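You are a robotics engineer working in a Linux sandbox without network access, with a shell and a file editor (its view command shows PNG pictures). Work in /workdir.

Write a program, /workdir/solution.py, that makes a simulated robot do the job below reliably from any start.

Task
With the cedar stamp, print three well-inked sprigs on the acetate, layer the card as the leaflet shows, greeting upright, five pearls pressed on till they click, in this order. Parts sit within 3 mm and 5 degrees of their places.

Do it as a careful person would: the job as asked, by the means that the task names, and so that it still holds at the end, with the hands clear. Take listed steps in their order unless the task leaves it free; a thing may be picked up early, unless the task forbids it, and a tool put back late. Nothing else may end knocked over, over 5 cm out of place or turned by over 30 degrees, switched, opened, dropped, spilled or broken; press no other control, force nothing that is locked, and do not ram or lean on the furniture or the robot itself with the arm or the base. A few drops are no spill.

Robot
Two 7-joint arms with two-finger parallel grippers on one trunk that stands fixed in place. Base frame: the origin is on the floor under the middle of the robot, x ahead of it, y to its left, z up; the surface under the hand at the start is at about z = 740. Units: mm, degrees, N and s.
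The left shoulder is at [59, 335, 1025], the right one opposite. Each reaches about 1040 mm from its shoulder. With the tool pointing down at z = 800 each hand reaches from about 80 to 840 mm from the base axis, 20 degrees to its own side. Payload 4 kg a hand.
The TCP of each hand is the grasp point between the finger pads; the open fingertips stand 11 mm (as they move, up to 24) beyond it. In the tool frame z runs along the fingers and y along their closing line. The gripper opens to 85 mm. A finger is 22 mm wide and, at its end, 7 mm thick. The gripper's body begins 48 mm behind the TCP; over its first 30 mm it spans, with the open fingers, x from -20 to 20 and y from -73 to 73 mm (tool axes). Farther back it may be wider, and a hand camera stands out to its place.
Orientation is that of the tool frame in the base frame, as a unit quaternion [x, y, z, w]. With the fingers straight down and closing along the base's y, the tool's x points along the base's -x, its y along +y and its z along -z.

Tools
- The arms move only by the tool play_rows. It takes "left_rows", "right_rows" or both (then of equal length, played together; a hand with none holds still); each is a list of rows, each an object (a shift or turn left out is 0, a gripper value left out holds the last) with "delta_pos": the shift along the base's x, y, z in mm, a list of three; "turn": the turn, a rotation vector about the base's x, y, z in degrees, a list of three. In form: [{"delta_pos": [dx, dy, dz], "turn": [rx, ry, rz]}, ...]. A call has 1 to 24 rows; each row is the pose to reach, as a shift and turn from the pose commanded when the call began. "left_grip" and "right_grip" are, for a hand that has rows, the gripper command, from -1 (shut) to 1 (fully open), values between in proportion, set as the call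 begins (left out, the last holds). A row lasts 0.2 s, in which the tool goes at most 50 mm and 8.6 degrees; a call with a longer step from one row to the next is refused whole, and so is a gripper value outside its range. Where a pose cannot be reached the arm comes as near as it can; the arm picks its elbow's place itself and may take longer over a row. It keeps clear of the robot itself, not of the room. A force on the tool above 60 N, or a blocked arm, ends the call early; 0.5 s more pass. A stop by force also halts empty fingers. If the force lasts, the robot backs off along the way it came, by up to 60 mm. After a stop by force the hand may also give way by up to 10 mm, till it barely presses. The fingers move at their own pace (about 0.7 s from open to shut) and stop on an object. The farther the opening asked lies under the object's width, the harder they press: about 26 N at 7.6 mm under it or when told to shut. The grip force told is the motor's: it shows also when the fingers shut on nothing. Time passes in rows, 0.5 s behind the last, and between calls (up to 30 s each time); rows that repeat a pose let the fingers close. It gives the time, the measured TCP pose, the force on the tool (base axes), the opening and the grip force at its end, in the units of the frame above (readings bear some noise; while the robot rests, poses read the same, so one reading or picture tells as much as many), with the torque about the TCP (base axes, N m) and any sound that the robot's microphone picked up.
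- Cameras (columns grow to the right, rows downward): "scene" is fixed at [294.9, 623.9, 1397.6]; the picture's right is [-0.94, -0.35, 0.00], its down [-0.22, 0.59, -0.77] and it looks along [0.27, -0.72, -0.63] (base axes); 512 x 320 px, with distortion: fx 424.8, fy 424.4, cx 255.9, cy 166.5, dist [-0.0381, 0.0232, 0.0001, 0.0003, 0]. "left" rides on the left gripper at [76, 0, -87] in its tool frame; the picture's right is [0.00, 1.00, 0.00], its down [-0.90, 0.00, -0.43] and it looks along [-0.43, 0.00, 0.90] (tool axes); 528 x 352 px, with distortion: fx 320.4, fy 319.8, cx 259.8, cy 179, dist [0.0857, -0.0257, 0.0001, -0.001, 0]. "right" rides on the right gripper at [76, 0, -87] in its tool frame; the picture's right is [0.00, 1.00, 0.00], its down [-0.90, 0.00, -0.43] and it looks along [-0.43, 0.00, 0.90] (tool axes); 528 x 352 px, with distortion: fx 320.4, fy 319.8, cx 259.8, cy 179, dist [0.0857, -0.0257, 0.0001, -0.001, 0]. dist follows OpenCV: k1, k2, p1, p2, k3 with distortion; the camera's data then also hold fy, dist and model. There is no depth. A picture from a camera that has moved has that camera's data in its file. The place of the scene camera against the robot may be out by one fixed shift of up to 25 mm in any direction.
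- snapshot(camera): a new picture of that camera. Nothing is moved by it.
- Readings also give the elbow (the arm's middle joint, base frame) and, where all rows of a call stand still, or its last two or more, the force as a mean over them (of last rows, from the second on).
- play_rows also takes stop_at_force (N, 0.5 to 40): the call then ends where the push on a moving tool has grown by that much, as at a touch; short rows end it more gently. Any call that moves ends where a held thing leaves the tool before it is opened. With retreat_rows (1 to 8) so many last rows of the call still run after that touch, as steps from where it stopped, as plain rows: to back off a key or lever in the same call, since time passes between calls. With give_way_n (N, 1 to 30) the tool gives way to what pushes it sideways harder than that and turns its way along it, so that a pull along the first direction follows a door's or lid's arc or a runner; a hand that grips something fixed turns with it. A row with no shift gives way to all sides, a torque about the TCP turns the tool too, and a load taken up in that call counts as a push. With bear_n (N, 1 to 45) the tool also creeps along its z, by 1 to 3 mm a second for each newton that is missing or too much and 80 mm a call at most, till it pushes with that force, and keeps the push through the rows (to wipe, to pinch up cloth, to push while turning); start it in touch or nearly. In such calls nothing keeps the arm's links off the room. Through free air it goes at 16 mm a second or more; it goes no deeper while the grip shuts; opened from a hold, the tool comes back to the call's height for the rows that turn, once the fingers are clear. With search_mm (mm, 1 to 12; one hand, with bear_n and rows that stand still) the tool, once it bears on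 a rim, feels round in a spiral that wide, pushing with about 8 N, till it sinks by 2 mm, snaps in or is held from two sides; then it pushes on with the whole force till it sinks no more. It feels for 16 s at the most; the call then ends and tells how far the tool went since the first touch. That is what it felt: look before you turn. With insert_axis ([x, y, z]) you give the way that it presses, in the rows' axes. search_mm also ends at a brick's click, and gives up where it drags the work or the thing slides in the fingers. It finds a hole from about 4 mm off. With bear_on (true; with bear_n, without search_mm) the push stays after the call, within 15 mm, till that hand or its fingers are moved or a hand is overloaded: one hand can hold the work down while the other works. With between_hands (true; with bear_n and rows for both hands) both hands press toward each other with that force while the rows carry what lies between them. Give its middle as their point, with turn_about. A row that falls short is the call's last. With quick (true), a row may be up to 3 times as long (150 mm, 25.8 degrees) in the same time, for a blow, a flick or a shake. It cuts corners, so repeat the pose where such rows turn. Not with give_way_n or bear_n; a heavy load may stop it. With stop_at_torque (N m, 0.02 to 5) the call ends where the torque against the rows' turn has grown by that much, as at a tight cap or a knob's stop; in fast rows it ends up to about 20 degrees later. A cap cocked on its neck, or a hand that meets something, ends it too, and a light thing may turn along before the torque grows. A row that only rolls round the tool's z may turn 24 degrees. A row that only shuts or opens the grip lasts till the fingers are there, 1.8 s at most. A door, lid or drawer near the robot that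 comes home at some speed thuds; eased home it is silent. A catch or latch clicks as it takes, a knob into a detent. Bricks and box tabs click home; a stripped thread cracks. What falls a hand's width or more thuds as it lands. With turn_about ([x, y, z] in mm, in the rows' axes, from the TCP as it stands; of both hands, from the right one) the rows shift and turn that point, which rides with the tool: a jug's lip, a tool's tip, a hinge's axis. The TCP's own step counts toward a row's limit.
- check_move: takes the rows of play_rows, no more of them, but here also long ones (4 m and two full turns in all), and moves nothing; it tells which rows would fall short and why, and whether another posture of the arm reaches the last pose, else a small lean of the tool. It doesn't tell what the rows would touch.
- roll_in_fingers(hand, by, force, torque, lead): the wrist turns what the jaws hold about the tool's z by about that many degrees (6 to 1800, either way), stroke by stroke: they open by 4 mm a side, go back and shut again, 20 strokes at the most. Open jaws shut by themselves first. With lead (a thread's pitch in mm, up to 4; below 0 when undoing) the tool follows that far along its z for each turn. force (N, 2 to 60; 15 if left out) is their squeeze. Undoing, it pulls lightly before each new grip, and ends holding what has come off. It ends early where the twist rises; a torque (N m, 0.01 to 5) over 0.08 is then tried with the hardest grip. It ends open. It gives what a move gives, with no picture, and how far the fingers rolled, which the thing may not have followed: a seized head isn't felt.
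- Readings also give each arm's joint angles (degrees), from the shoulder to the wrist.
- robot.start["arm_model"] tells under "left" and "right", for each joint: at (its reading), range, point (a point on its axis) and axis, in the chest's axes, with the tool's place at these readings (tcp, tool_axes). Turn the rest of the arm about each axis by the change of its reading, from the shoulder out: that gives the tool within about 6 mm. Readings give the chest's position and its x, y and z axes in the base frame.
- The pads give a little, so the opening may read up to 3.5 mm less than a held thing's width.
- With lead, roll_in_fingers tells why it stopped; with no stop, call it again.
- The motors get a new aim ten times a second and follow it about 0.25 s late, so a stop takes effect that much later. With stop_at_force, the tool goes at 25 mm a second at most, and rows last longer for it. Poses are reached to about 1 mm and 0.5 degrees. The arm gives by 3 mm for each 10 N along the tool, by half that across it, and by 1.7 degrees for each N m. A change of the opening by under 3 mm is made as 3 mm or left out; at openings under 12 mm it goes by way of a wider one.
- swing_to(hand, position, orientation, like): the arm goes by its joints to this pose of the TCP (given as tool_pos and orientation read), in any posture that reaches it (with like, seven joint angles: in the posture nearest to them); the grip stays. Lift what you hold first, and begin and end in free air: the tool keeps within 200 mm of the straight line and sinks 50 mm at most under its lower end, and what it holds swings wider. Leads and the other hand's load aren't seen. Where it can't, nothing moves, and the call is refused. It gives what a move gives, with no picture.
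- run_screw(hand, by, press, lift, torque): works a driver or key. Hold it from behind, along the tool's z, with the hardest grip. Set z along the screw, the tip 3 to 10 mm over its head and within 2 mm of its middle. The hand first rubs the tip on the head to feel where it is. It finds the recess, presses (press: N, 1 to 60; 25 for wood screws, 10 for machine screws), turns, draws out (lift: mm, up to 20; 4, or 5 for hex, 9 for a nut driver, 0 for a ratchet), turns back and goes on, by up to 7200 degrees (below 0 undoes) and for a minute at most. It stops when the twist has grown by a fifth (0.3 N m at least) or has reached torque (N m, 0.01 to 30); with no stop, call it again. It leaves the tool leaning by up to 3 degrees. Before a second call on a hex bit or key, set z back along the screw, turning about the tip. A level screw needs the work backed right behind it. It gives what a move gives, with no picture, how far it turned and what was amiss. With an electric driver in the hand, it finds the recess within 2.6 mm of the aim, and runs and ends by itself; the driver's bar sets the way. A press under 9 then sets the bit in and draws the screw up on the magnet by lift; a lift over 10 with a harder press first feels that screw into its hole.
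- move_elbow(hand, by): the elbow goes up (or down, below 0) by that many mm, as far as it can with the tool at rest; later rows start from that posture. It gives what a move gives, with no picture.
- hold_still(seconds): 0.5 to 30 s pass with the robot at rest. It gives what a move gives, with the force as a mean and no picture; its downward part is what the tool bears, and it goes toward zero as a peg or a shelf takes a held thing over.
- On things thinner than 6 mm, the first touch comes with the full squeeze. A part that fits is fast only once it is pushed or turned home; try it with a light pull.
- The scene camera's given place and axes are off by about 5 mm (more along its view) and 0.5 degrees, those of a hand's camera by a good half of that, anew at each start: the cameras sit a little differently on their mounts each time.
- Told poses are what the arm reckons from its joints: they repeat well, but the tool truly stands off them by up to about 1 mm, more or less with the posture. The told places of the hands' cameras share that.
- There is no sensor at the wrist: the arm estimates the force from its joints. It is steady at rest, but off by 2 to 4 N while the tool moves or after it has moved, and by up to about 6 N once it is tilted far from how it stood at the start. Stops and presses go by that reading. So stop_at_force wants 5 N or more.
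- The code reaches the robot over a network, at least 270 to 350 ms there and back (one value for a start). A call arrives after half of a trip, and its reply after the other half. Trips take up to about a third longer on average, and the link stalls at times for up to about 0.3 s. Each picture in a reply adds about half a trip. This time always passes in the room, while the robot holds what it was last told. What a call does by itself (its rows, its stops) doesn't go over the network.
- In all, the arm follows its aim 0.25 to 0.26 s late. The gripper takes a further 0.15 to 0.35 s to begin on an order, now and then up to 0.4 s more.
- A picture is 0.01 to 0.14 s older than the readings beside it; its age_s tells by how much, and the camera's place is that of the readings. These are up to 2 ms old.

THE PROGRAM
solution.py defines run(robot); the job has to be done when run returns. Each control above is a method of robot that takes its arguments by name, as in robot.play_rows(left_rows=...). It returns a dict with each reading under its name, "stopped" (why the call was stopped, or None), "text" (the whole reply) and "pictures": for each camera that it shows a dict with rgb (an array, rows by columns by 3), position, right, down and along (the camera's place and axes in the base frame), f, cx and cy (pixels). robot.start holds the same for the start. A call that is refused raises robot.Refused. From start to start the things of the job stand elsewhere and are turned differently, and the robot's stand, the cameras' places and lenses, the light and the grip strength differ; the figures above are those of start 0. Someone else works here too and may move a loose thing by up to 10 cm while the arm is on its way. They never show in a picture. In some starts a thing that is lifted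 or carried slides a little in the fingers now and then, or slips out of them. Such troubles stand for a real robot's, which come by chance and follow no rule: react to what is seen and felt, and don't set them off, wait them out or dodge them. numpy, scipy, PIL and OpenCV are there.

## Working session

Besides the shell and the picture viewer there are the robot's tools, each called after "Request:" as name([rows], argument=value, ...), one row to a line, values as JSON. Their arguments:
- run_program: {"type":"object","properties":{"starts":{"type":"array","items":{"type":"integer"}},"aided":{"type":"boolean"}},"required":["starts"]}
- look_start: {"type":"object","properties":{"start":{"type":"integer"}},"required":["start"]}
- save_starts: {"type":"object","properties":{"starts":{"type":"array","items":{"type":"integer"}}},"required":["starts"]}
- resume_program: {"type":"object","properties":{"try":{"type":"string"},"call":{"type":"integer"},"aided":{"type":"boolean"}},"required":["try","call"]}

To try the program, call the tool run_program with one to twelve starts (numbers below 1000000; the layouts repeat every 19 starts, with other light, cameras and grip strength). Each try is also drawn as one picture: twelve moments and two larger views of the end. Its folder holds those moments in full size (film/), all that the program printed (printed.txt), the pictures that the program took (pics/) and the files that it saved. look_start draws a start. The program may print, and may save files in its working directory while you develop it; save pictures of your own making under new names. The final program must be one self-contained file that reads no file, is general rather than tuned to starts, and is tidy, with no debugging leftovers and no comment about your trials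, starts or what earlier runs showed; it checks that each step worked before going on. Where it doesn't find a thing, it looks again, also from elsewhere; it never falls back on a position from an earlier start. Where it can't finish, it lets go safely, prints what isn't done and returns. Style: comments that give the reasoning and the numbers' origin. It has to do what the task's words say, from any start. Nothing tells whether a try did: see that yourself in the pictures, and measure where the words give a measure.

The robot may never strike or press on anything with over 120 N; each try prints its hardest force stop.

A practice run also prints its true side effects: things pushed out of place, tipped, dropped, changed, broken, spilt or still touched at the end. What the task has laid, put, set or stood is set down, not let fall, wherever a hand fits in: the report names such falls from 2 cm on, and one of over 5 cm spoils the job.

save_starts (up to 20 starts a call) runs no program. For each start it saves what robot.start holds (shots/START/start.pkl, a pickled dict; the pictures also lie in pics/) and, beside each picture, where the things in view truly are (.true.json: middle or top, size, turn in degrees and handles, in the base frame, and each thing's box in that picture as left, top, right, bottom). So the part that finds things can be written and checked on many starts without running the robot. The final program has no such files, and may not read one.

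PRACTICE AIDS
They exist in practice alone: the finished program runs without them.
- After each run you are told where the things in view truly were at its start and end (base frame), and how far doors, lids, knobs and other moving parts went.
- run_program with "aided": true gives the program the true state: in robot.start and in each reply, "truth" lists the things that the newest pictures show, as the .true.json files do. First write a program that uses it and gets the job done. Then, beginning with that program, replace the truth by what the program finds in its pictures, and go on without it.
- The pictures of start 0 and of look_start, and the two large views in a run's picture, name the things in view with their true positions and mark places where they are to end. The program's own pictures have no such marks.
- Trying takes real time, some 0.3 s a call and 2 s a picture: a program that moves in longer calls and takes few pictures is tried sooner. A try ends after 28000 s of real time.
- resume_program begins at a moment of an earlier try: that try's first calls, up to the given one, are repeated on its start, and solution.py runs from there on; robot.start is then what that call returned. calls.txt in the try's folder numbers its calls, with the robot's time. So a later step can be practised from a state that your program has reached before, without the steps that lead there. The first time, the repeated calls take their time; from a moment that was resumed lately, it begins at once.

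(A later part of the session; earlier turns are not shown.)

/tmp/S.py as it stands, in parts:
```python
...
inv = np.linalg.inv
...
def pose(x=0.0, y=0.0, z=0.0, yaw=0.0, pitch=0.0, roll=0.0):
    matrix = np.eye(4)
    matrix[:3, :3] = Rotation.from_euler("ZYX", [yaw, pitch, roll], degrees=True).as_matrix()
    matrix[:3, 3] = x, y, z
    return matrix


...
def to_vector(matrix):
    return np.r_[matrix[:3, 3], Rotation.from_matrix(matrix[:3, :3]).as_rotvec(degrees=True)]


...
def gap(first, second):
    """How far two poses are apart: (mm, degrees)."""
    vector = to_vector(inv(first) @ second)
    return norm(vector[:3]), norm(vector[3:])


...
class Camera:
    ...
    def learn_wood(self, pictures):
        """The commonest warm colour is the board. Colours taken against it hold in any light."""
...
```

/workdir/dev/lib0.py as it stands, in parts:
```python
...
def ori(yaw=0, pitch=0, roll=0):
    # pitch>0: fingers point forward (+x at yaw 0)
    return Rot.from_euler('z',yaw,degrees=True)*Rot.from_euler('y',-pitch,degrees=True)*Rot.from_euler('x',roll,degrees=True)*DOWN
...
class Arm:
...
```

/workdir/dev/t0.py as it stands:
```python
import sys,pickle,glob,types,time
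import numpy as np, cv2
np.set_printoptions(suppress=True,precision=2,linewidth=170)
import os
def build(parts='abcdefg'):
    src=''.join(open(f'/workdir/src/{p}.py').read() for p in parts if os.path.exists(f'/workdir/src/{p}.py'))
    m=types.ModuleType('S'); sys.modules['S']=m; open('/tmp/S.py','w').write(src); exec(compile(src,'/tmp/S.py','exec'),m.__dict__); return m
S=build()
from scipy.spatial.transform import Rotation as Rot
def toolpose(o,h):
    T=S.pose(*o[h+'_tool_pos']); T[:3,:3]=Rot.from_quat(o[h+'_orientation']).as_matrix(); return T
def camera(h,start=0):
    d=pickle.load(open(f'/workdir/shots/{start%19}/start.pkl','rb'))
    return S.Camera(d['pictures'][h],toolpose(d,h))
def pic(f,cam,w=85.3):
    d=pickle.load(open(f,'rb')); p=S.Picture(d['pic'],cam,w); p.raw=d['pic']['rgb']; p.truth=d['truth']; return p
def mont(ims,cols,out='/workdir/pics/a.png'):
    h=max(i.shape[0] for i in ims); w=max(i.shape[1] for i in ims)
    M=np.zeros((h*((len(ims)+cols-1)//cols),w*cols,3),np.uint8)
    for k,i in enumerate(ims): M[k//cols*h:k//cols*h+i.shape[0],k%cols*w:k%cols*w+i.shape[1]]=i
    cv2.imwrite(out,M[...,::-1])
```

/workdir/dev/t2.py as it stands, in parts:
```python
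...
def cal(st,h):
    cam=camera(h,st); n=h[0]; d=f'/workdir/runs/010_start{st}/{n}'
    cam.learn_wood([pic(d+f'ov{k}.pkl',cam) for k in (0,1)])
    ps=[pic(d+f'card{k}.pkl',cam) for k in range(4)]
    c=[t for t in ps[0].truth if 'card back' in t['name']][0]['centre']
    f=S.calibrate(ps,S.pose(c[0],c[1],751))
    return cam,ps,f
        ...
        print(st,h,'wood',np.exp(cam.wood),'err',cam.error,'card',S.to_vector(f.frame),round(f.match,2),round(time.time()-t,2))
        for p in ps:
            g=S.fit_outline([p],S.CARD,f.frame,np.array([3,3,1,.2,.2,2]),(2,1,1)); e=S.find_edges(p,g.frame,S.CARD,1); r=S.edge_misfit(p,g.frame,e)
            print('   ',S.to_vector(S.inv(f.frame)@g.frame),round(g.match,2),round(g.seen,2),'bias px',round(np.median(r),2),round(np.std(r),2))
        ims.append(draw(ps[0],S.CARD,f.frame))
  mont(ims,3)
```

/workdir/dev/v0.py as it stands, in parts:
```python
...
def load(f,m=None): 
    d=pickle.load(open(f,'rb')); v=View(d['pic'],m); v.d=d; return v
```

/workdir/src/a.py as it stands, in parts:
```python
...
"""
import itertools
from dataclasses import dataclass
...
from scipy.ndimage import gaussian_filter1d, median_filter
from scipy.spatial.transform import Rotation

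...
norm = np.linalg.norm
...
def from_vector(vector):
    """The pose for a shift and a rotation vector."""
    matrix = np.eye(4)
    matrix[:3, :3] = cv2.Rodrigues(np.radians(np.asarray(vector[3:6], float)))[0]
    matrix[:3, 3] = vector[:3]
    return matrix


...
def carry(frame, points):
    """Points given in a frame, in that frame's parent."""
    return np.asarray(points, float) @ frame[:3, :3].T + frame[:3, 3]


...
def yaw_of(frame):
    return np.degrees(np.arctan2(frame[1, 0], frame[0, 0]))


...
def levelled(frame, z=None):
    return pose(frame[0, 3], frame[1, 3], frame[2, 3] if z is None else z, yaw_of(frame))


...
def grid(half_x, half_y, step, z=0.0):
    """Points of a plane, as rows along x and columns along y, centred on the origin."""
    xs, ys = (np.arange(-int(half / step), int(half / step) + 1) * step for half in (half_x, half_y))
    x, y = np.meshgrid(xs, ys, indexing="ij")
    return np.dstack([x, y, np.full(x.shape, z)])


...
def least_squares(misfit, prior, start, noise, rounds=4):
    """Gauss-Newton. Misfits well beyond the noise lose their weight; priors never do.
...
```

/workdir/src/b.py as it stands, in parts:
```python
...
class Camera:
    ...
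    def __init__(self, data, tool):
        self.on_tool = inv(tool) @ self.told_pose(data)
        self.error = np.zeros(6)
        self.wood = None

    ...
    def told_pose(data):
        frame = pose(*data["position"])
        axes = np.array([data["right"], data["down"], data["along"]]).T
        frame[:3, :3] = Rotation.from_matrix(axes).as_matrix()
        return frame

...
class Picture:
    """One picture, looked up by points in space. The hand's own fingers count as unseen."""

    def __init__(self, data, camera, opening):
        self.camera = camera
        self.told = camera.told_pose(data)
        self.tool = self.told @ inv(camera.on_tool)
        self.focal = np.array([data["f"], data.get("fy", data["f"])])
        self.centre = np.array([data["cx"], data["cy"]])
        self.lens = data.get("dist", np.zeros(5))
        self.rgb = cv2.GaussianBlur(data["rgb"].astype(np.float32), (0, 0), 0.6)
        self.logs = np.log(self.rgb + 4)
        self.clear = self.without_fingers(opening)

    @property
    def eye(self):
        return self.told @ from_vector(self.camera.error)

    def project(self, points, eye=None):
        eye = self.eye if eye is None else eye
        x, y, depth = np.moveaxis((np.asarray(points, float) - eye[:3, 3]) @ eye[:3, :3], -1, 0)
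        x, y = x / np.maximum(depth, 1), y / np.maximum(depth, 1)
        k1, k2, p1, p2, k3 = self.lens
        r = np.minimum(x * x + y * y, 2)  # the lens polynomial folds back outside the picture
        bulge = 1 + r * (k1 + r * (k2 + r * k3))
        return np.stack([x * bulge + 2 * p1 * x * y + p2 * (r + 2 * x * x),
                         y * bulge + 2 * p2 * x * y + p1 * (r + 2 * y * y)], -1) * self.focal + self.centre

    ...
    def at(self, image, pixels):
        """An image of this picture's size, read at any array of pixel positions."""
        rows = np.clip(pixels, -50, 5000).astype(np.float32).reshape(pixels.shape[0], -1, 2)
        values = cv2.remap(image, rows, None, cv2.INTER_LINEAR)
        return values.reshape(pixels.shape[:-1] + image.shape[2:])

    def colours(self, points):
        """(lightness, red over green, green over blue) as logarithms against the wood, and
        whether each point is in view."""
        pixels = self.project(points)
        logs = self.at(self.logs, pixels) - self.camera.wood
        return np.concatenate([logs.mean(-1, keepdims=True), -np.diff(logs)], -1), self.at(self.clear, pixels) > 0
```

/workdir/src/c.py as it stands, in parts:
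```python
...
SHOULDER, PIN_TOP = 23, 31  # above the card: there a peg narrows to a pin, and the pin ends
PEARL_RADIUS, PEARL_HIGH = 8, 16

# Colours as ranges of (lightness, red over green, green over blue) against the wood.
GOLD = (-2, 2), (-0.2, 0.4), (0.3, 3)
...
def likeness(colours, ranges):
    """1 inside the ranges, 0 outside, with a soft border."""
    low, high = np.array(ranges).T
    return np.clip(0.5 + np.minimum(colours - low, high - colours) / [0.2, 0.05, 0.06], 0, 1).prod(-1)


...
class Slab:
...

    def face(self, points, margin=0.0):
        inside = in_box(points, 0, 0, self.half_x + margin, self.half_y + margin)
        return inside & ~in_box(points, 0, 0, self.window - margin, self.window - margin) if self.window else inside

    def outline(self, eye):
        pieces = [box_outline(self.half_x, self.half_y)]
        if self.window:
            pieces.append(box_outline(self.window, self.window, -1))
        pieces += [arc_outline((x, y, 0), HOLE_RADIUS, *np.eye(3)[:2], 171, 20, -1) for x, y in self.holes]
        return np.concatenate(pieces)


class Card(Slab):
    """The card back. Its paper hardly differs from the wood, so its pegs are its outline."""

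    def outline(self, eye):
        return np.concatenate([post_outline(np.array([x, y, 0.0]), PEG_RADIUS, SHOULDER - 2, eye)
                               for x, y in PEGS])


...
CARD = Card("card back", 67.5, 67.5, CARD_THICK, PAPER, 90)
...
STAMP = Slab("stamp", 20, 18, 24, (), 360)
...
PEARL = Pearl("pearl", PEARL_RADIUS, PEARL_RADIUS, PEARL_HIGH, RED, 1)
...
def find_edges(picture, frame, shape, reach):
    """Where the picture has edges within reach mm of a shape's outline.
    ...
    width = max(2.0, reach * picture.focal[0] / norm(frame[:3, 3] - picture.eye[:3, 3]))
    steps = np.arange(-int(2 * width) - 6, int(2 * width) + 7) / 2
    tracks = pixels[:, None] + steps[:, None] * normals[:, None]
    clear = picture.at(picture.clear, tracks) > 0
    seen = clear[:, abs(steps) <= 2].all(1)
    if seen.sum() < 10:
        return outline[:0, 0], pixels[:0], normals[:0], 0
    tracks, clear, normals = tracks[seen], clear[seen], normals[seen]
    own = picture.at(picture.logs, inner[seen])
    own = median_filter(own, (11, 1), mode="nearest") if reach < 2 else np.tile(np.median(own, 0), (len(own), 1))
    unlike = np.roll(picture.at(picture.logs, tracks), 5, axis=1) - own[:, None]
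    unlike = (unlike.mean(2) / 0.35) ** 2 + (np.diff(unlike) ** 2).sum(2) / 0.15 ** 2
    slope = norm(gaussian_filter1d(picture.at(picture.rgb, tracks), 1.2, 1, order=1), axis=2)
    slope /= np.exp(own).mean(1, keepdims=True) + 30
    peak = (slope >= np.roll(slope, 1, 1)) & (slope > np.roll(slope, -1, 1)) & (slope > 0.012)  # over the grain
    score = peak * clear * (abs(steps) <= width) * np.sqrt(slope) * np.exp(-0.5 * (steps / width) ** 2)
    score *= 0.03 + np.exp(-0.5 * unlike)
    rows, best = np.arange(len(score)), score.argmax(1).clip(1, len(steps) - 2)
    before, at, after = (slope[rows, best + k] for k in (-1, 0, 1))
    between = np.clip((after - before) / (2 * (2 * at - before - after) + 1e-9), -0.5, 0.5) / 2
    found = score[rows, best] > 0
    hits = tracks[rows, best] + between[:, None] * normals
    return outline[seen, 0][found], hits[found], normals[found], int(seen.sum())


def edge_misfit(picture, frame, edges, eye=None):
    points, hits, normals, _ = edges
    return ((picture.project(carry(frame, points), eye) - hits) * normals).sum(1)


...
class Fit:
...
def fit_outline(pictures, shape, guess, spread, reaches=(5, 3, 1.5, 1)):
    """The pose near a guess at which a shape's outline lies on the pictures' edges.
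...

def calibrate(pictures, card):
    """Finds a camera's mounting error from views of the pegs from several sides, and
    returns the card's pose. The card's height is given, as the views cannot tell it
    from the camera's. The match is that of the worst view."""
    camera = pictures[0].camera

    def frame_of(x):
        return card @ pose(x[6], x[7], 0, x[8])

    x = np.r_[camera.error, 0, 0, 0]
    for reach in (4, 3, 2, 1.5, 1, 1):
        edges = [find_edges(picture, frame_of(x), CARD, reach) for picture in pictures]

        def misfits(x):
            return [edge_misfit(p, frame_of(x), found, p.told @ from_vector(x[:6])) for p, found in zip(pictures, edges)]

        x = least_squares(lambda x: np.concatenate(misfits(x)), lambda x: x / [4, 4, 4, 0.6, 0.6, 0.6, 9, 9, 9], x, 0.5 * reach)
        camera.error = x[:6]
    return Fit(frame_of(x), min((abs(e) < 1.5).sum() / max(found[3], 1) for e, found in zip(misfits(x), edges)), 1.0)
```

View /workdir/pics/a.png

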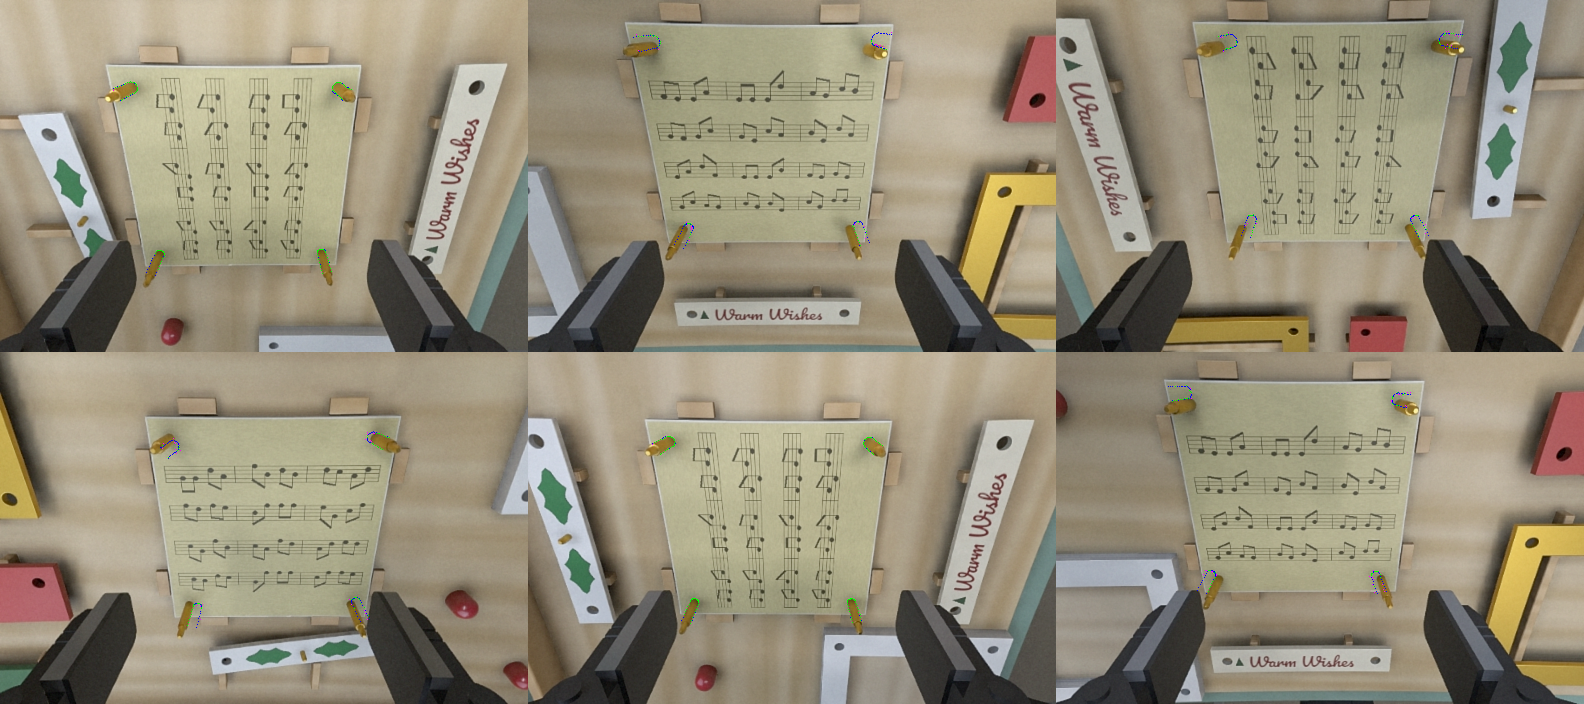

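```bash
cd /workdir/dev && cat > t4.py <<'E'
from t0 import *
import re,json
for st in (2,6):
  L=[l for l in open(f'/workdir/runs/010_start{st}/printed.txt') if re.match(r'[lr] (go|rel)',l)]
  for h in ('left','right'):
    cam=camera(h,st); print(st,h,'start',S.to_vector(cam.on_tool))
    j=json.load(open(f'/workdir/runs/010_start{st}/pics/000_{h}.json')); d=pickle.load(open(f'/workdir/shots/{st}/start.pkl','rb')); print('   ',j['position'],d['pictures'][h]['position'],d[h+'_tool_pos'])
    rd=[]
    for l in L:
        if l[0]!=h[0]: continue
        a=re.findall(r'\[([^\]]*)\]',l.split('->')[1]); p=np.array(a[0].split(),float); y=np.array(a[1].split(),float)
        T=S.pose(*p,y[0],-y[1],y[2])@S.pose(pitch=180); rd.append(T)
    for n in ('ov0','ov1','card0','card1','card2','card3','shut','frame0','frame1','frame2'):
        p=pic(f'/workdir/runs/010_start{st}/{h[0]}{n}.pkl',cam)
        T=min(rd,key=lambda T:sum(S.gap(T,p.tool)))
        print('   ',n,S.to_vector(S.inv(T)@p.told))
E
python t4.py
```

```text
2 left start [ 75.7   -0.17 -86.5  -19.98 -20.03  88.46]
    [391.9, 365.1, 1118.7] [ 391.9  365.1 1118.7] [467.6, 365.1, 1032.2]
    ov0 [ 76.46  -0.37 -86.92 -19.72 -19.99  88.44]
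    ov1 [ 76.51   0.74 -86.25 -20.11 -19.95  88.55]
    card0 [ 76.12   0.63 -86.19 -19.98 -20.07  88.44]
    card1 [ 76.67   0.18 -86.46 -20.09 -19.92  88.35]
    card2 [ 76.61  -0.63 -86.3  -19.9  -19.95  88.43]
    card3 [ 75.85  -0.51 -86.7  -19.99 -20.1   88.3 ]
    shut [ 76.35  -0.74 -86.62 -19.93 -19.96  88.38]
    frame0 [ 77.14  -0.89 -86.28 -19.95 -19.93  88.44]
    frame1 [ 76.84   0.36 -86.25 -20.   -20.04  88.43]
    frame2 [ 75.94   1.12 -86.59 -19.9  -20.06  88.55]
2 right start [ 77.3   -1.1  -87.1  -19.89 -20.    88.44]
    [370.9, -101.3, 1172.1] [ 370.9 -101.3 1172.1] [448.2, -100.2, 1085.0]
    ov0 [ 75.08  -1.12 -87.4  -20.2  -19.78  88.48]
    ov1 [ 75.54   0.92 -87.04 -19.99 -20.01  88.26]
    card0 [ 77.92   1.25 -87.19 -19.91 -20.    88.3 ]
    card1 [ 75.25   1.   -86.7  -20.14 -20.02  88.5 ]
    card2 [ 75.38  -0.83 -86.6  -20.03 -20.16  88.45]
    card3 [ 77.05  -1.23 -87.51 -19.85 -20.04  88.44]
    shut [ 75.32  -0.91 -87.19 -19.97 -20.09  88.4 ]
    frame0 [ 75.42  -0.4  -87.29 -20.02 -20.13  88.41]
    frame1 [ 75.51   1.   -87.1  -20.13 -19.91  88.28]
    frame2 [ 77.58   0.74 -87.41 -20.05 -19.97  88.3 ]
6 left start [ 77.2   -0.15 -86.5  -19.98 -20.05  88.35]
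    [403.9, 252.7, 1164.0] [ 403.9  252.7 1164. ] [481.1, 252.7, 1077.5]
    ov0 [ 76.54   0.52 -86.32 -19.9  -19.88  88.42]
    ov1 [ 75.65   0.06 -86.58 -19.9  -19.99  88.29]
    card0 [ 76.24  -0.69 -86.29 -20.05 -20.02  88.43]
    card1 [ 75.66  -0.14 -85.85 -20.1  -19.97  88.32]
    card2 [ 76.34   0.58 -86.03 -19.97 -19.87  88.35]
    card3 [ 77.6   -0.29 -85.9  -19.93 -19.96  88.3 ]
    shut [ 76.36   0.69 -86.61 -19.88 -19.95  88.46]
    frame0 [ 76.76   0.81 -86.28 -19.97 -20.04  88.44]
    frame1 [ 75.65   0.04 -86.6  -19.97 -19.9   88.44]
    frame2 [ 76.02  -0.71 -86.39 -20.05 -20.08  88.4 ]
6 right start [ 76.5    1.45 -86.9  -20.   -20.06  88.43]
    [377.1, -75.3, 1132.8] [ 377.1  -75.3 1132.8] [453.6, -76.9, 1045.9]
    ov0 [ 77.6   -0.04 -87.4  -20.02 -19.96  88.39]
    ov1 [ 76.3   -1.66 -87.24 -20.04 -19.84  88.34]
    card0 [ 75.14   0.31 -86.66 -20.02 -19.96  88.45]
    card1 [ 75.75  -1.38 -87.01 -19.98 -19.94  88.5 ]
    card2 [ 77.7   -0.2  -86.8  -20.01 -20.05  88.41]
    card3 [ 76.37   1.59 -87.16 -19.93 -20.06  88.46]
    shut [ 78.     0.15 -87.2  -19.94 -20.04  88.34]
    frame0 [ 78.08  -0.19 -86.81 -20.02 -20.12  88.42]
    frame1 [ 76.16  -1.55 -87.25 -20.04 -19.95  88.33]
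    frame2 [ 74.96  -0.31 -87.31 -19.94 -19.94  88.24]
```

```bash
cd /workdir && python - <<'E'
s=open('src/b.py').read()
s=s.replace('''    def __init__(self, data, camera, opening):
        self.camera = camera
        self.told = camera.told_pose(data)
        self.tool = self.told @ inv(camera.on_tool)
''','''    def __init__(self, data, camera, tcp, opening):
        self.camera = camera
        # The camera's axes are told more finely than the tool's, but its place lies about
        # 1 mm off the arm's readings, and moves go by those.
        self.tool = camera.told_pose(data) @ inv(camera.on_tool)
        self.tool[:3, 3] = tcp
        self.told = self.tool @ camera.on_tool
''')
s=s.replace('''        pixels = self.project(points)
        logs = self.at''','''        return self.colours_at(self.project(points))

    def colours_at(self, pixels):
        logs = self.at''')
open('src/b.py','w').write(s)
s=open('src/c.py').read()
a=s.index("    own = picture.at(picture.logs, inner[seen])"); b=s.index("    rows, best = ")
s=s[:a]+'''    behind = np.roll(picture.colours_at(tracks)[0], 5, axis=1)
    if reach > 2 and shape.rim_colour:
        alike = likeness(behind, shape.rim_colour)
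    else:  # close to the truth, the thing's colour can be read on the spot
        own = median_filter(picture.colours_at(inner[seen])[0], (11, 1), mode="nearest")
        alike = np.exp(-0.5 * (((behind - own[:, None]) / [0.35, 0.15, 0.15]) ** 2).sum(2))
    rgb = picture.at(picture.rgb, tracks)
    slope = norm(gaussian_filter1d(rgb, 1.2, 1, order=1), axis=2) / (rgb.mean((1, 2))[:, None] + 30)
    peak = (slope >= np.roll(slope, 1, 1)) & (slope > np.roll(slope, -1, 1)) & (slope > 0.012)  # over the grain
    score = peak * clear * (abs(steps) <= width) * np.sqrt(slope) * np.exp(-0.5 * (steps / width) ** 2) * (0.03 + alike)
'''+s[b:]
s=s.replace('''    def face(self, points, margin=0.0):
        inside =''','''    @property
    def rim_colour(self):
        return self.colour

    def face(self, points, margin=0.0):
        inside =''')
s=s.replace('''so its pegs are its outline."""
''','''so its pegs are its outline."""

    rim_colour = GOLD
''')
a=s.index("def calibrate(")
s=s[:a]+'''def calibrate(pictures, fits, height):
    """Finds a camera's mounting error from fits of the pegs seen from several sides.

    Returns the card's fit, with the match of the worst view. The card's height is given,
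    as the views cannot tell it from the camera's.
    """
    camera, card = pictures[0].camera, levelled(fits[0].frame, height)
    edges = [find_edges(picture, fit.frame, CARD, 1) for picture, fit in zip(pictures, fits)]
    spread = [4, 4, 4, 0.6, 0.6, 0.6, 9, 9, 9]  # twice the mounts' told scatter; the card is free

    def misfits(x):
        frame = card @ pose(x[6], x[7], 0, x[8])
        return [edge_misfit(p, frame, found, p.told @ from_vector(x[:6])) for p, found in zip(pictures, edges)]

    x = np.r_[camera.error, 0, 0, 0]
    for noise in (20, 3, 0.5):
        x = least_squares(lambda x: np.concatenate(misfits(x)), lambda x: x / spread, x, noise)
    camera.error = x[:6]
    match = min((abs(errors) < 1.5).sum() / max(found[3], 1) for errors, found in zip(misfits(x), edges))
    return Fit(card @ pose(x[6], x[7], 0, x[8]), match, 1.0)


# ---------------------------------------------------------------- searching

def sprig(points, width):
    """The sprig, tip towards +x, drawn with lines of that width: 1 on a line, 0 off it."""
    strokes = [[(-16, 0), (15, 0)]]
    for root, reach, rise in SPRIG_TWIGS:
        strokes.append([(root + rise * t ** 1.8, reach * t) for t in np.linspace(0, 1, 4)])
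    spots = np.concatenate([np.linspace(a, b, 8 if len(s) > 2 else 50) for s in strokes for a, b in zip(s, s[1:])])
    folded = np.stack([points[..., 0], abs(points[..., 1])], -1)
    return np.exp(-0.5 * (cKDTree(spots).query(folded)[0] / width) ** 2).astype(np.float32)


def detail(image, seen, fine, coarse):
    """What is left of an image between two blurs (pixels): lines without light and shade."""
    seen = seen.astype(np.float32)
    fine, coarse = (cv2.GaussianBlur(image * seen, (0, 0), s) / (cv2.GaussianBlur(seen, (0, 0), s) + 1e-3)
                    for s in (fine, coarse))
    return (fine - coarse) * seen


@functools.cache
def templates(shape):
    """(grid step, [(yaw, template)]) for a shape at every turn that looks different."""
    if shape is STAMP:
        points = grid(22, 22, 1)
        drawings = [(yaw, -sprig(carry(pose(yaw=-yaw), points), 0.9)) for yaw in range(0, 360, 6)]
        return 1, [(yaw, detail(drawn, np.ones_like(drawn), 0.3, 2.5)) for yaw, drawn in drawings]
    step = 1 if shape is PEARL else 2
    radius = np.hypot(shape.half_x, shape.half_y) + 10
    turned = []
    for yaw in range(0, min(shape.period, 180), 3):
        points = carry(pose(yaw=-yaw), grid(radius, radius, step))
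        face, ring = shape.face(points), shape.face(points, 9) & ~shape.face(points, 4)
        turned.append((yaw, (face / face.sum() - ring / ring.sum()).astype(np.float32)))
    return step, turned


def candidates(picture, shape, around, span, count):
    """Rough poses, best first, within span mm of a pose and at its height.

    A place scores where the shape's face has its colour and the ring round it has not.
    The stamp is as pale as the board, so it is told by the sprig drawn on its top.
    """
    step, turned = templates(shape)
    margin = len(turned[0][1]) // 2
    points = grid(span + margin * step, span + margin * step, step) + around[:3, 3]
    colours, seen = picture.colours(points)
    if not seen.any():
        return []
    box = tuple(slice(max(ks.min() - margin, 0), ks.max() + margin + 1) for ks in np.nonzero(seen))
    points, colours, seen = points[box], colours[box], seen[box]
    if min(seen.shape) <= 2 * margin:
        return []
    if shape is STAMP:  # the noise keeps blank places from matching by chance
        evidence = detail(colours[..., 0], seen, 0.6, 2.5) + np.random.default_rng(0).normal(0, 0.01, seen.shape)
        method = cv2.TM_CCOEFF_NORMED
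    else:
        evidence, method = np.where(seen, likeness(colours, shape.colour), 0.2), cv2.TM_CCORR
    scores = np.array([cv2.matchTemplate(evidence.astype(np.float32), t, method) for _, t in turned])
    best, yaws, found = scores.max(0), scores.argmax(0), []
    while len(found) < count and best.max() > 0.3:
        i, j = np.unravel_index(best.argmax(), best.shape)
        found.append((float(best[i, j]), pose(*points[i + margin, j + margin], turned[yaws[i, j]][0])))
        cv2.circle(best, (int(j), int(i)), int(max(min(shape.half_x, 25) + 6, shape.half_y / 2) / step), 0, -1)
    return found
'''
s=s.replace("PEARL_RADIUS, PEARL_HIGH = 8, 16\n","PEARL_RADIUS, PEARL_HIGH = 8, 16\nSPRIG_TWIGS = [(-10, 13, 9), (-5, 13, 9), (0, 12, 8), (5, 9, 7), (9, 5, 5)]  # root on the stem, reach, rise\n")
open('src/c.py','w').write(s)
s=open('src/a.py').read()
s=s.replace("import itertools","import functools\nimport itertools").replace("from scipy.spatial.transform","from scipy.spatial import cKDTree\nfrom scipy.spatial.transform")
open('src/a.py','w').write(s)
s=open('dev/t0.py').read()
a=s.index("def pic("); b=s.index("def mont(")
s=s[:a]+'''import re
def readings(run,h):
    rd=[]
    for l in open(run+'/printed.txt'):
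        if re.match(h[0]+r' (go|rel|grip)',l):
            a=re.findall(r'\\[([^\\]]*)\\]',l.split('->')[1]); p=np.array(a[0].split(),float); y=np.array(a[1].split(),float)
            rd.append((S.pose(*p,y[0],-y[1],y[2])@S.pose(pitch=180),float(re.search(r' w (\\S+)',l).group(1))))
    return rd
def pic(f,cam,w=None):
    d=pickle.load(open(f,'rb')); T0=cam.told_pose(d['pic'])@S.inv(cam.on_tool)
    T,w0=min(readings(os.path.dirname(f),d['cam']),key=lambda r:sum(S.gap(r[0],T0)))
    p=S.Picture(d['pic'],cam,T[:3,3] if S.gap(T,T0)[0]<4 else T0[:3,3],w0 if w is None else w); p.raw=d['pic']['rgb']; p.truth=d['truth']; return p
'''+s[b:]
open('dev/t0.py','w').write(s)
s=open('dev/t2.py').read()
s=s.replace("f=S.calibrate(ps,S.pose(c[0],c[1],751))","""fits=[]
    for p in ps:
        cs=S.candidates(p,S.CARD,S.pose(c[0],c[1],751),30,1); T=cs[0][1]; T=T@S.pose(yaw=-90*round(S.yaw_of(T)/90))
        fits.append(S.fit_outline([p],S.CARD,T,np.array([9,9,6,.6,.6,4])))
        if __name__=='__main__': print('  coarse',round(cs[0][0],2),S.to_vector(T),S.to_vector(fits[-1].frame),round(fits[-1].match,2))
    f=S.calibrate(ps,fits,751)""").replace("print('   ',S.to_vector(S.inv","if abs(g.match)<.9 or S.gap(f.frame,g.frame)[0]>.3: print('   ',S.to_vector(S.inv")
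open('dev/t2.py','w').write(s)
E
cd dev && python t2.py
```

```text
  coarse 0.9 [618.  60. 751.   0.   0.   0.] [620.35  59.21 749.89  -0.16  -0.07  -0.19] 1.0
  coarse 0.9 [618.  62. 751.   0.   0.   0.] [619.85  59.7  749.59  -0.29   0.16  -0.16] 0.99
  coarse 0.9 [618.  62. 751.   0.   0.   0.] [619.65  60.22 749.82  -0.07   0.23  -0.17] 1.0
  coarse 0.81 [618.  62. 751.   0.   0.   0.] [620.22  60.24 749.59  -0.02   0.    -0.21] 1.0
2 left wood [144.04 130.42 106.83] err [ 0.1   0.53 -1.26  0.08 -0.12 -0.  ] card [620.02  59.84 751.     0.     0.    -0.25] 1.0 0.51
    [-0.02 -0.32  0.13 -0.04  0.01  0.02] 1.0 1.0 bias px 0.2 0.24
  coarse 0.93 [624.  62. 751.   0.   0.   0.] [624.26  60.14 755.36   0.01  -0.1   -0.02] 0.99
  coarse 0.94 [618.  66. 751.   0.   0.   0.] [619.83  64.93 755.68   0.2    0.19  -0.06] 0.97
  coarse 0.95 [614.  58. 751.   0.   0.   0.] [614.67  60.42 755.93  -0.17   0.28  -0.03] 0.98
  coarse 0.95 [620.  56. 751.   0.   0.   0.] [618.86  55.45 755.51  -0.28  -0.01  -0.02] 0.99
2 right wood [148.91 136.84 113.96] err [ 3.93 -1.41  4.27  0.08  0.24 -0.01] card [619.39  60.21 751.     0.     0.     0.07] 0.99 0.55
    [ 0.07  0.26 -0.28 -0.03  0.03  0.  ] 0.99 0.93 bias px 0.06 0.22
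    [-0.01 -0.12  0.39 -0.05  0.04  0.01] 0.98 1.0 bias px 0.07 0.23
  coarse 0.93 [620.   8. 751.   0.   0.   0.] [619.55   9.63 756.96  -0.4    0.23  -0.1 ] 0.99
  coarse 0.95 [618.  10. 751.   0.   0.   0.] [620.29   9.59 757.08   0.1    0.31  -0.09] 0.97
  coarse 0.95 [620.  12. 751.   0.   0.   0.] [620.31   9.21 757.35   0.29  -0.26  -0.12] 0.97
  coarse 0.8 [622.  10. 751.   0.   0.   0.] [620.38   9.1  757.8   -0.32  -0.39  -0.13] 0.99
6 left wood [148.4  128.77 105.38] err [-0.17 -1.56  5.76  0.31  0.14  0.11] card [620.15   9.37 751.     0.     0.    -0.14] 0.99 0.5
    [-0.3   0.15 -0.3  -0.05  0.04  0.  ] 0.99 0.99 bias px 0.07 0.18
    [ 0.33  0.05  0.45 -0.07 -0.06 -0.01] 0.99 0.97 bias px 0.08 0.18
  coarse 0.91 [622.  12. 751.   0.   0.   0.] [620.98   9.76 754.67   0.26  -0.22  -0.24] 0.98
  coarse 0.89 [618.  10. 751.   0.   0.   0.] [621.09   9.99 754.44   0.11   0.34  -0.23] 0.95
  coarse 0.93 [620.   8. 751.   0.   0.   0.] [620.36   9.6  754.29  -0.31   0.07  -0.2 ] 0.97
  coarse 0.92 [622.  10. 751.   0.   0.   0.] [620.4    9.3  754.34  -0.09  -0.32  -0.23] 0.99
6 right wood [205.89 159.27 124.67] err [-0.22 -0.32  3.19  0.3   0.16  0.02] card [620.69   9.65 751.     0.     0.    -0.18] 0.98 0.5
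  coarse 0.85 [618.  64. 751.   0.   0.   0.] [620.88  60.65 747.7    0.11   0.16   0.06] 0.99
  coarse 0.88 [618.  60. 751.   0.   0.   0.] [620.14  58.05 747.8   -0.01  -0.12   0.07] 0.98
  coarse 0.87 [616.  60. 751.   0.   0.   0.] [617.57  59.08 747.68  -0.1    0.03   0.05] 0.97
  coarse 0.8 [614.  64. 751.   0.   0.   0.] [618.32  61.23 747.12   0.     0.19  -0.  ] 0.98
18 left wood [161.48 142.58 116.43] err [-1.42  1.69 -2.69 -0.15 -0.05 -0.03] card [619.23  59.76 751.     0.     0.     0.07] 0.99 0.5
    [-0.04 -0.17 -0.48 -0.01  0.03 -0.06] 0.98 1.0 bias px 0.1 0.24
  coarse 0.89 [622.  64. 751.   0.   0.   0.] [621.95  63.79 749.72  -0.36  -0.17  -0.07] 0.99
  coarse 0.91 [618.  60. 751.   0.   0.   0.] [616.26  61.32 749.9   -0.03  -0.24  -0.04] 0.97
  coarse 0.89 [616.  54. 751.   0.   0.   0.] [618.45  55.29 749.57   0.22   0.01  -0.01] 0.98
  coarse 0.89 [622.  56. 751.   0.   0.   0.] [624.2   57.71 749.88  -0.04   0.23  -0.04] 0.99
18 right wood [155.91 142.62 119.6 ] err [ 1.39 -3.85 -2.93 -0.19  0.11 -0.03] card [620.22  59.53 751.     0.     0.     0.03] 0.99 0.49
```

```bash
cd /workdir && cat dev/lib0.py > solution.py && cat >> solution.py <<'E'
def run(robot):
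    R=Arm(robot,'right'); log=[]
    o=robot.swing_to(hand='left',position=[480,330,1020],orientation=ori(90).as_quat().tolist(),like=[0,20,0,85,0,75,90])
    o=robot.swing_to(hand='right',position=[610,-90,850],orientation=ori(-90).as_quat().tolist(),like=[0,20,0,85,0,75,90])
    rng=np.random.default_rng(1); c=np.zeros(6)
    for k in range(30):
        t=c+np.r_[rng.uniform(-.8,.8,2),0,0,0,rng.uniform(-.4,.4)] if k%5 else np.r_[rng.uniform(-2,2,2),(-8,8)[k%2],0,0,0]
        d=t-c; c=t
        n=1 if k%5 else 8
        rows=[{'delta_pos':(d[:3]*(i+1)/n).tolist(),'turn':(d[3:]*(i+1)/n).tolist()} for i in range(n)]
        o=robot.play_rows(right_rows=rows+rows[-1:]*(k>=15))
        p=robot.snapshot(camera='right')['pictures']['right']
        o2=robot.hold_still(seconds=0.5)
        f=lambda o:(np.array(o['right_tool_pos']),np.array(o['right_orientation']),np.array(o['right_contact_force']))
        log.append((t,f(o),p,f(o2)))
    pickle.dump(log,open('log.pkl','wb'))
E
```

```text
(no output)
```

Request:
run_program(starts=[0])

```text
start 0: the program ran to its end; ended at 107 s after 92 calls; force stops 0; side effects: none; picture: runs/012_start0/film.png
truly, at the start (base frame, mm): cedar stamp middle [670.0, 165.0, 758.0], turned -90.0 degrees; framed acetate window middle [540.0, 110.0, 750.0], turned -90.0 degrees; red ribbon band middle [660.0, -290.0, 757.0], turned -90.0 degrees; green spacer band middle [738.0, -290.0, 757.0], turned -90.0 degrees; gold card frame middle [540.0, -290.0, 757.0], turned -90.0 degrees; cream greeting band middle [495.0, -90.0, 757.0], turned -90.0 degrees; white holly band middle [742.0, -90.0, 761.0], turned -90.0 degrees; large red pearl middle [740.0, 40.0, 754.0], turned -90.0 degrees; large red pearl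 middle [675.0, 40.0, 754.0], turned -90.0 degrees; large red pearl middle [740.0, 98.0, 754.0], turned -90.0 degrees; large red pearl middle [675.0, 98.0, 754.0], turned -90.0 degrees; large red pearl middle [720.0, 294.0, 748.0], turned 62.0 degrees; music paper card back middle [620.0, -90.0, 764.0], turned -90.0 degrees; card project board middle [620.0, -90.0, 755.0], turned -90.0 degrees; green ink pad middle [565.0, 290.0, 748.0], turned -90.0 degrees
truly, at the end (base frame, mm): cedar stamp middle [670.0, 165.0, 758.0], turned -90.0 degrees; framed acetate window middle [540.0, 110.0, 750.0], turned -90.0 degrees; red ribbon band middle [660.0, -290.0, 757.0], turned -90.0 degrees; green spacer band middle [738.0, -290.0, 757.0], turned -90.0 degrees; gold card frame middle [540.0, -290.0, 757.0], turned -90.0 degrees; cream greeting band middle [495.0, -90.0, 757.0], turned -90.0 degrees; white holly band middle [742.0, -90.0, 761.0], turned -90.0 degrees; large red pearl middle [675.0, 40.0, 754.0], turned -90.0 degrees; large red pearl middle [740.0, 98.0, 754.0], turned -90.0 degrees; large red pearl middle [675.0, 98.0, 754.0], turned -90.0 degrees; large red pearl middle [720.0, 294.0, 748.0], turned 62.0 degrees; music paper card back middle [620.0, -90.0, 764.0], turned -90.0 degrees; card project board middle [620.0, -90.0, 755.0], turned -90.0 degrees; green ink pad middle [565.0, 290.0, 748.0], turned -90.0 degrees; card leaflet middle [931.0, -132.0, 873.0], turned -90.0 degrees
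```

```bash
cd /workdir/dev && cat > t5.py <<'E'
from t2 import *
log=pickle.load(open('/workdir/runs/012_start0/log.pkl','rb'))
cam=camera('right'); 
mk=lambda p: S.Picture(p,cam,(cam.told_pose(p)@S.inv(cam.on_tool))[:3,3],85.3)
cam.learn_wood([mk(log[0][2])]); cam.wood=np.log([160,135,105.])
ps=[mk(l[2]) for l in log]
T=S.candidates(ps[0],S.CARD,S.pose(620,-90,751),30,1) or [(0,S.pose(620,-90,751))]; T=T[0][1]; T=T@S.pose(yaw=-90*round(S.yaw_of(T)/90))
T=S.fit_outline(ps[:1],S.CARD,T,np.array([9,9,6,.6,.6,4])).frame
A=[]
for l,p in zip(log,ps):
    f=S.fit_outline([p],S.CARD,T,np.array([3,3,3,.01,.01,2]),(2,1,1))
    e=S.to_vector(f.frame@S.inv(T)); e[:3]=f.frame[:3,3]-T[:3,3]
    true=p.tool[:3,3]-e[:3]; ty=S.yaw_of(p.tool)-e[5]
    y=lambda q:S.yaw_of(Rot.from_quat(q).as_matrix())
    A.append(np.r_[e[:3],e[5],l[1][0]-true,y(l[1][1])-ty,l[3][0]-true,y(l[3][1])-ty,true-l[0][:3],ty-l[0][5],l[1][2],l[3][2]])
A=np.array(A); A[:,:16]-=A[:,:16].mean(0)
for n,a in (('cam',0),('end',4),('hold',8),('true-cmd',12)): print(n,A[:15,a:a+4].std(0),A[15:,a:a+4].std(0))
print('F',A[:,16:19].std(0),A[:,19:22].std(0))
for l,a in zip(log,A): print(l[0][[0,1,2,5]],a[12:16],a[4:8],a[8:12])
E
python t5.py
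```

```text
cam [0.16 0.11 0.1  0.01] [0.09 0.1  0.12 0.01]
end [0.12 0.09 0.09 0.02] [0.09 0.11 0.11 0.01]
hold [0.13 0.09 0.09 0.02] [0.11 0.08 0.09 0.01]
true-cmd [0.26 0.3  0.12 0.14] [0.33 0.27 0.18 0.13]
F [0.62 0.68 0.77] [0.61 0.68 0.79]
[ 0.05  1.8  -8.    0.  ] [-0.4   0.25  0.03 -0.03] [-0.08 -0.03 -0.16  0.02] [ 0.13 -0.03  0.13  0.02]
[-0.52  2.52 -8.   -0.15] [-0.14  0.49  0.18  0.12] [ 0.03  0.   -0.01  0.02] [ 0.03  0.   -0.02  0.02]
[-0.64  3.04 -8.   -0.22] [-0.04 -0.09  0.16  0.19] [0.05 0.06 0.01 0.02] [0.05 0.06 0.   0.02]
[-0.57  2.29 -8.   -0.02] [ 0.3  -0.29  0.1  -0.03] [ 0.13 -0.18 -0.03  0.04] [ 0.14 -0.08  0.06  0.04]
[-0.5   2.02 -8.    0.21] [ 0.22  0.01  0.12 -0.25] [ 0.15 -0.11  0.05  0.03] [ 0.15 -0.11  0.04  0.03]
[-0.79 -0.19  8.    0.  ] [ 0.23 -0.15  0.14 -0.02] [-0.08  0.05  0.13  0.  ] [-0.27 -0.05 -0.18  0.  ]
[-1.37 -0.34  8.   -0.24] [-0.19 -0.32  0.08  0.21] [-0.37  0.08 -0.11  0.02] [-0.27  0.18 -0.12  0.02]
[-1.75  0.06  8.   -0.41] [-0.14  0.24 -0.01 -0.12] [-0.04  0.02 -0.03  0.04] [-0.04 -0.08 -0.03  0.04]
[-1.78  0.83  8.   -0.04] [-0.14 -0.53 -0.06  0.01] [ 0.08 -0.08  0.03  0.02] [-0.02  0.02  0.02  0.02]
[-1.42  0.89  8.   -0.22] [ 0.38 -0.2  -0.03  0.2 ] [0.1  0.12 0.2  0.01] [0.01 0.02 0.09 0.01]
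[-1.36  1.88 -8.    0.  ] [ 0.29 -0.11 -0.27 -0.03] [-0.07  0.05  0.03  0.02] [0.04 0.05 0.13 0.02]
[-1.33  1.27 -8.    0.1 ] [ 0.31  0.54 -0.1  -0.13] [-0.01  0.01 -0.03  0.02] [-0.01  0.01 -0.04  0.02]
[-0.89  1.45 -8.    0.43] [-0.15  0.31 -0.14  0.04] [ 0.    0.06  0.01 -0.  ] [-0.09  0.06  0.   -0.  ]
[-1.63  1.49 -8.    0.4 ] [-0.37 -0.01  0.02  0.08] [ 0.06 -0.16  0.05 -0.01] [ 0.07 -0.16 -0.06 -0.01]
[-2.33  1.72 -8.    0.68] [ 0.29 -0.25 -0.14 -0.19] [ 0.1  -0.15  0.1  -0.02] [ 0.1  -0.15  0.1  -0.02]
[ 0.37 -0.96  8.    0.  ] [ 0.61 -0.23  0.33  0.01] [ 0.08  0.    0.13 -0.02] [-0.12  0.1  -0.07 -0.02]
[ 0.92 -0.94  8.    0.01] [ 0.05 -0.25  0.23 -0.  ] [-0.1   0.11  0.04 -0.02] [-0.1   0.11  0.03 -0.02]
[ 1.32 -1.51  8.    0.26] [-0.37  0.32  0.24 -0.25] [-0.08  0.1   0.02 -0.02] [-0.08  0.1   0.02 -0.02]
[ 1.61 -1.05  8.    0.02] [ 0.23  0.15  0.22 -0.01] [ 0.02 -0.08  0.15 -0.02] [ 0.13 -0.08  0.24 -0.02]
[ 2.1  -1.54  8.   -0.32] [ 0.15 -0.25  0.18 -0.18] [-0.09  0.11 -0.01 -0.01] [-0.08  0.11 -0.02 -0.01]
[ 1.42  1.45 -8.    0.  ] [ 0.06  0.44 -0.21 -0.01] [ 0.19  0.13 -0.23 -0.  ] [ 0.29  0.03  0.07 -0.  ]
[ 2.02  1.4  -8.   -0.18] [-0.18 -0.49 -0.07  0.18] [ 0.02 -0.09  0.04 -0.02] [ 0.02  0.01  0.03 -0.02]
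[ 1.23  1.63 -8.   -0.  ] [ 0.26  0.22 -0.16 -0.01] [-0.13  0.16 -0.08 -0.  ] [-0.03  0.06 -0.08 -0.  ]
[ 1.77  1.28 -8.   -0.23] [ 0.07 -0.34 -0.1   0.23] [ 0.02 -0.13 -0.04 -0.01] [-0.08 -0.03 -0.04 -0.01]
[ 1.99  1.77 -8.    0.14] [-0.48  0.14 -0.17 -0.14] [ 0.05 -0.1  -0.17 -0.01] [ 0.06 -0.1  -0.17 -0.01]
[-1.4  -0.07  8.    0.  ] [-0.44  0.13 -0.25  0.  ] [ 0.01 -0.15  0.12 -0.02] [ 0.01 -0.15 -0.09 -0.02]
[-0.77 -0.19  8.    0.07] [-0.36  0.26 -0.05 -0.06] [-0.11 -0.05 -0.18 -0.03] [-0.11 -0.05  0.01 -0.03]
[-1.53  0.08  8.    0.41] [ 0.41 -0.09 -0.09  0.09] [-0.12  0.02  0.06 -0.02] [-0.12  0.02  0.05 -0.02]
[-1.    0.7   8.    0.54] [-0.43  0.24 -0.12 -0.06] [ 0.09  0.17 -0.02 -0.  ] [ 0.1   0.07 -0.02 -0.  ]
[-1.41  1.13  8.    0.3 ] [-0.02 -0.16 -0.06  0.18] [ 0.1   0.05 -0.07 -0.01] [ 0.1   0.05 -0.08 -0.01]
```

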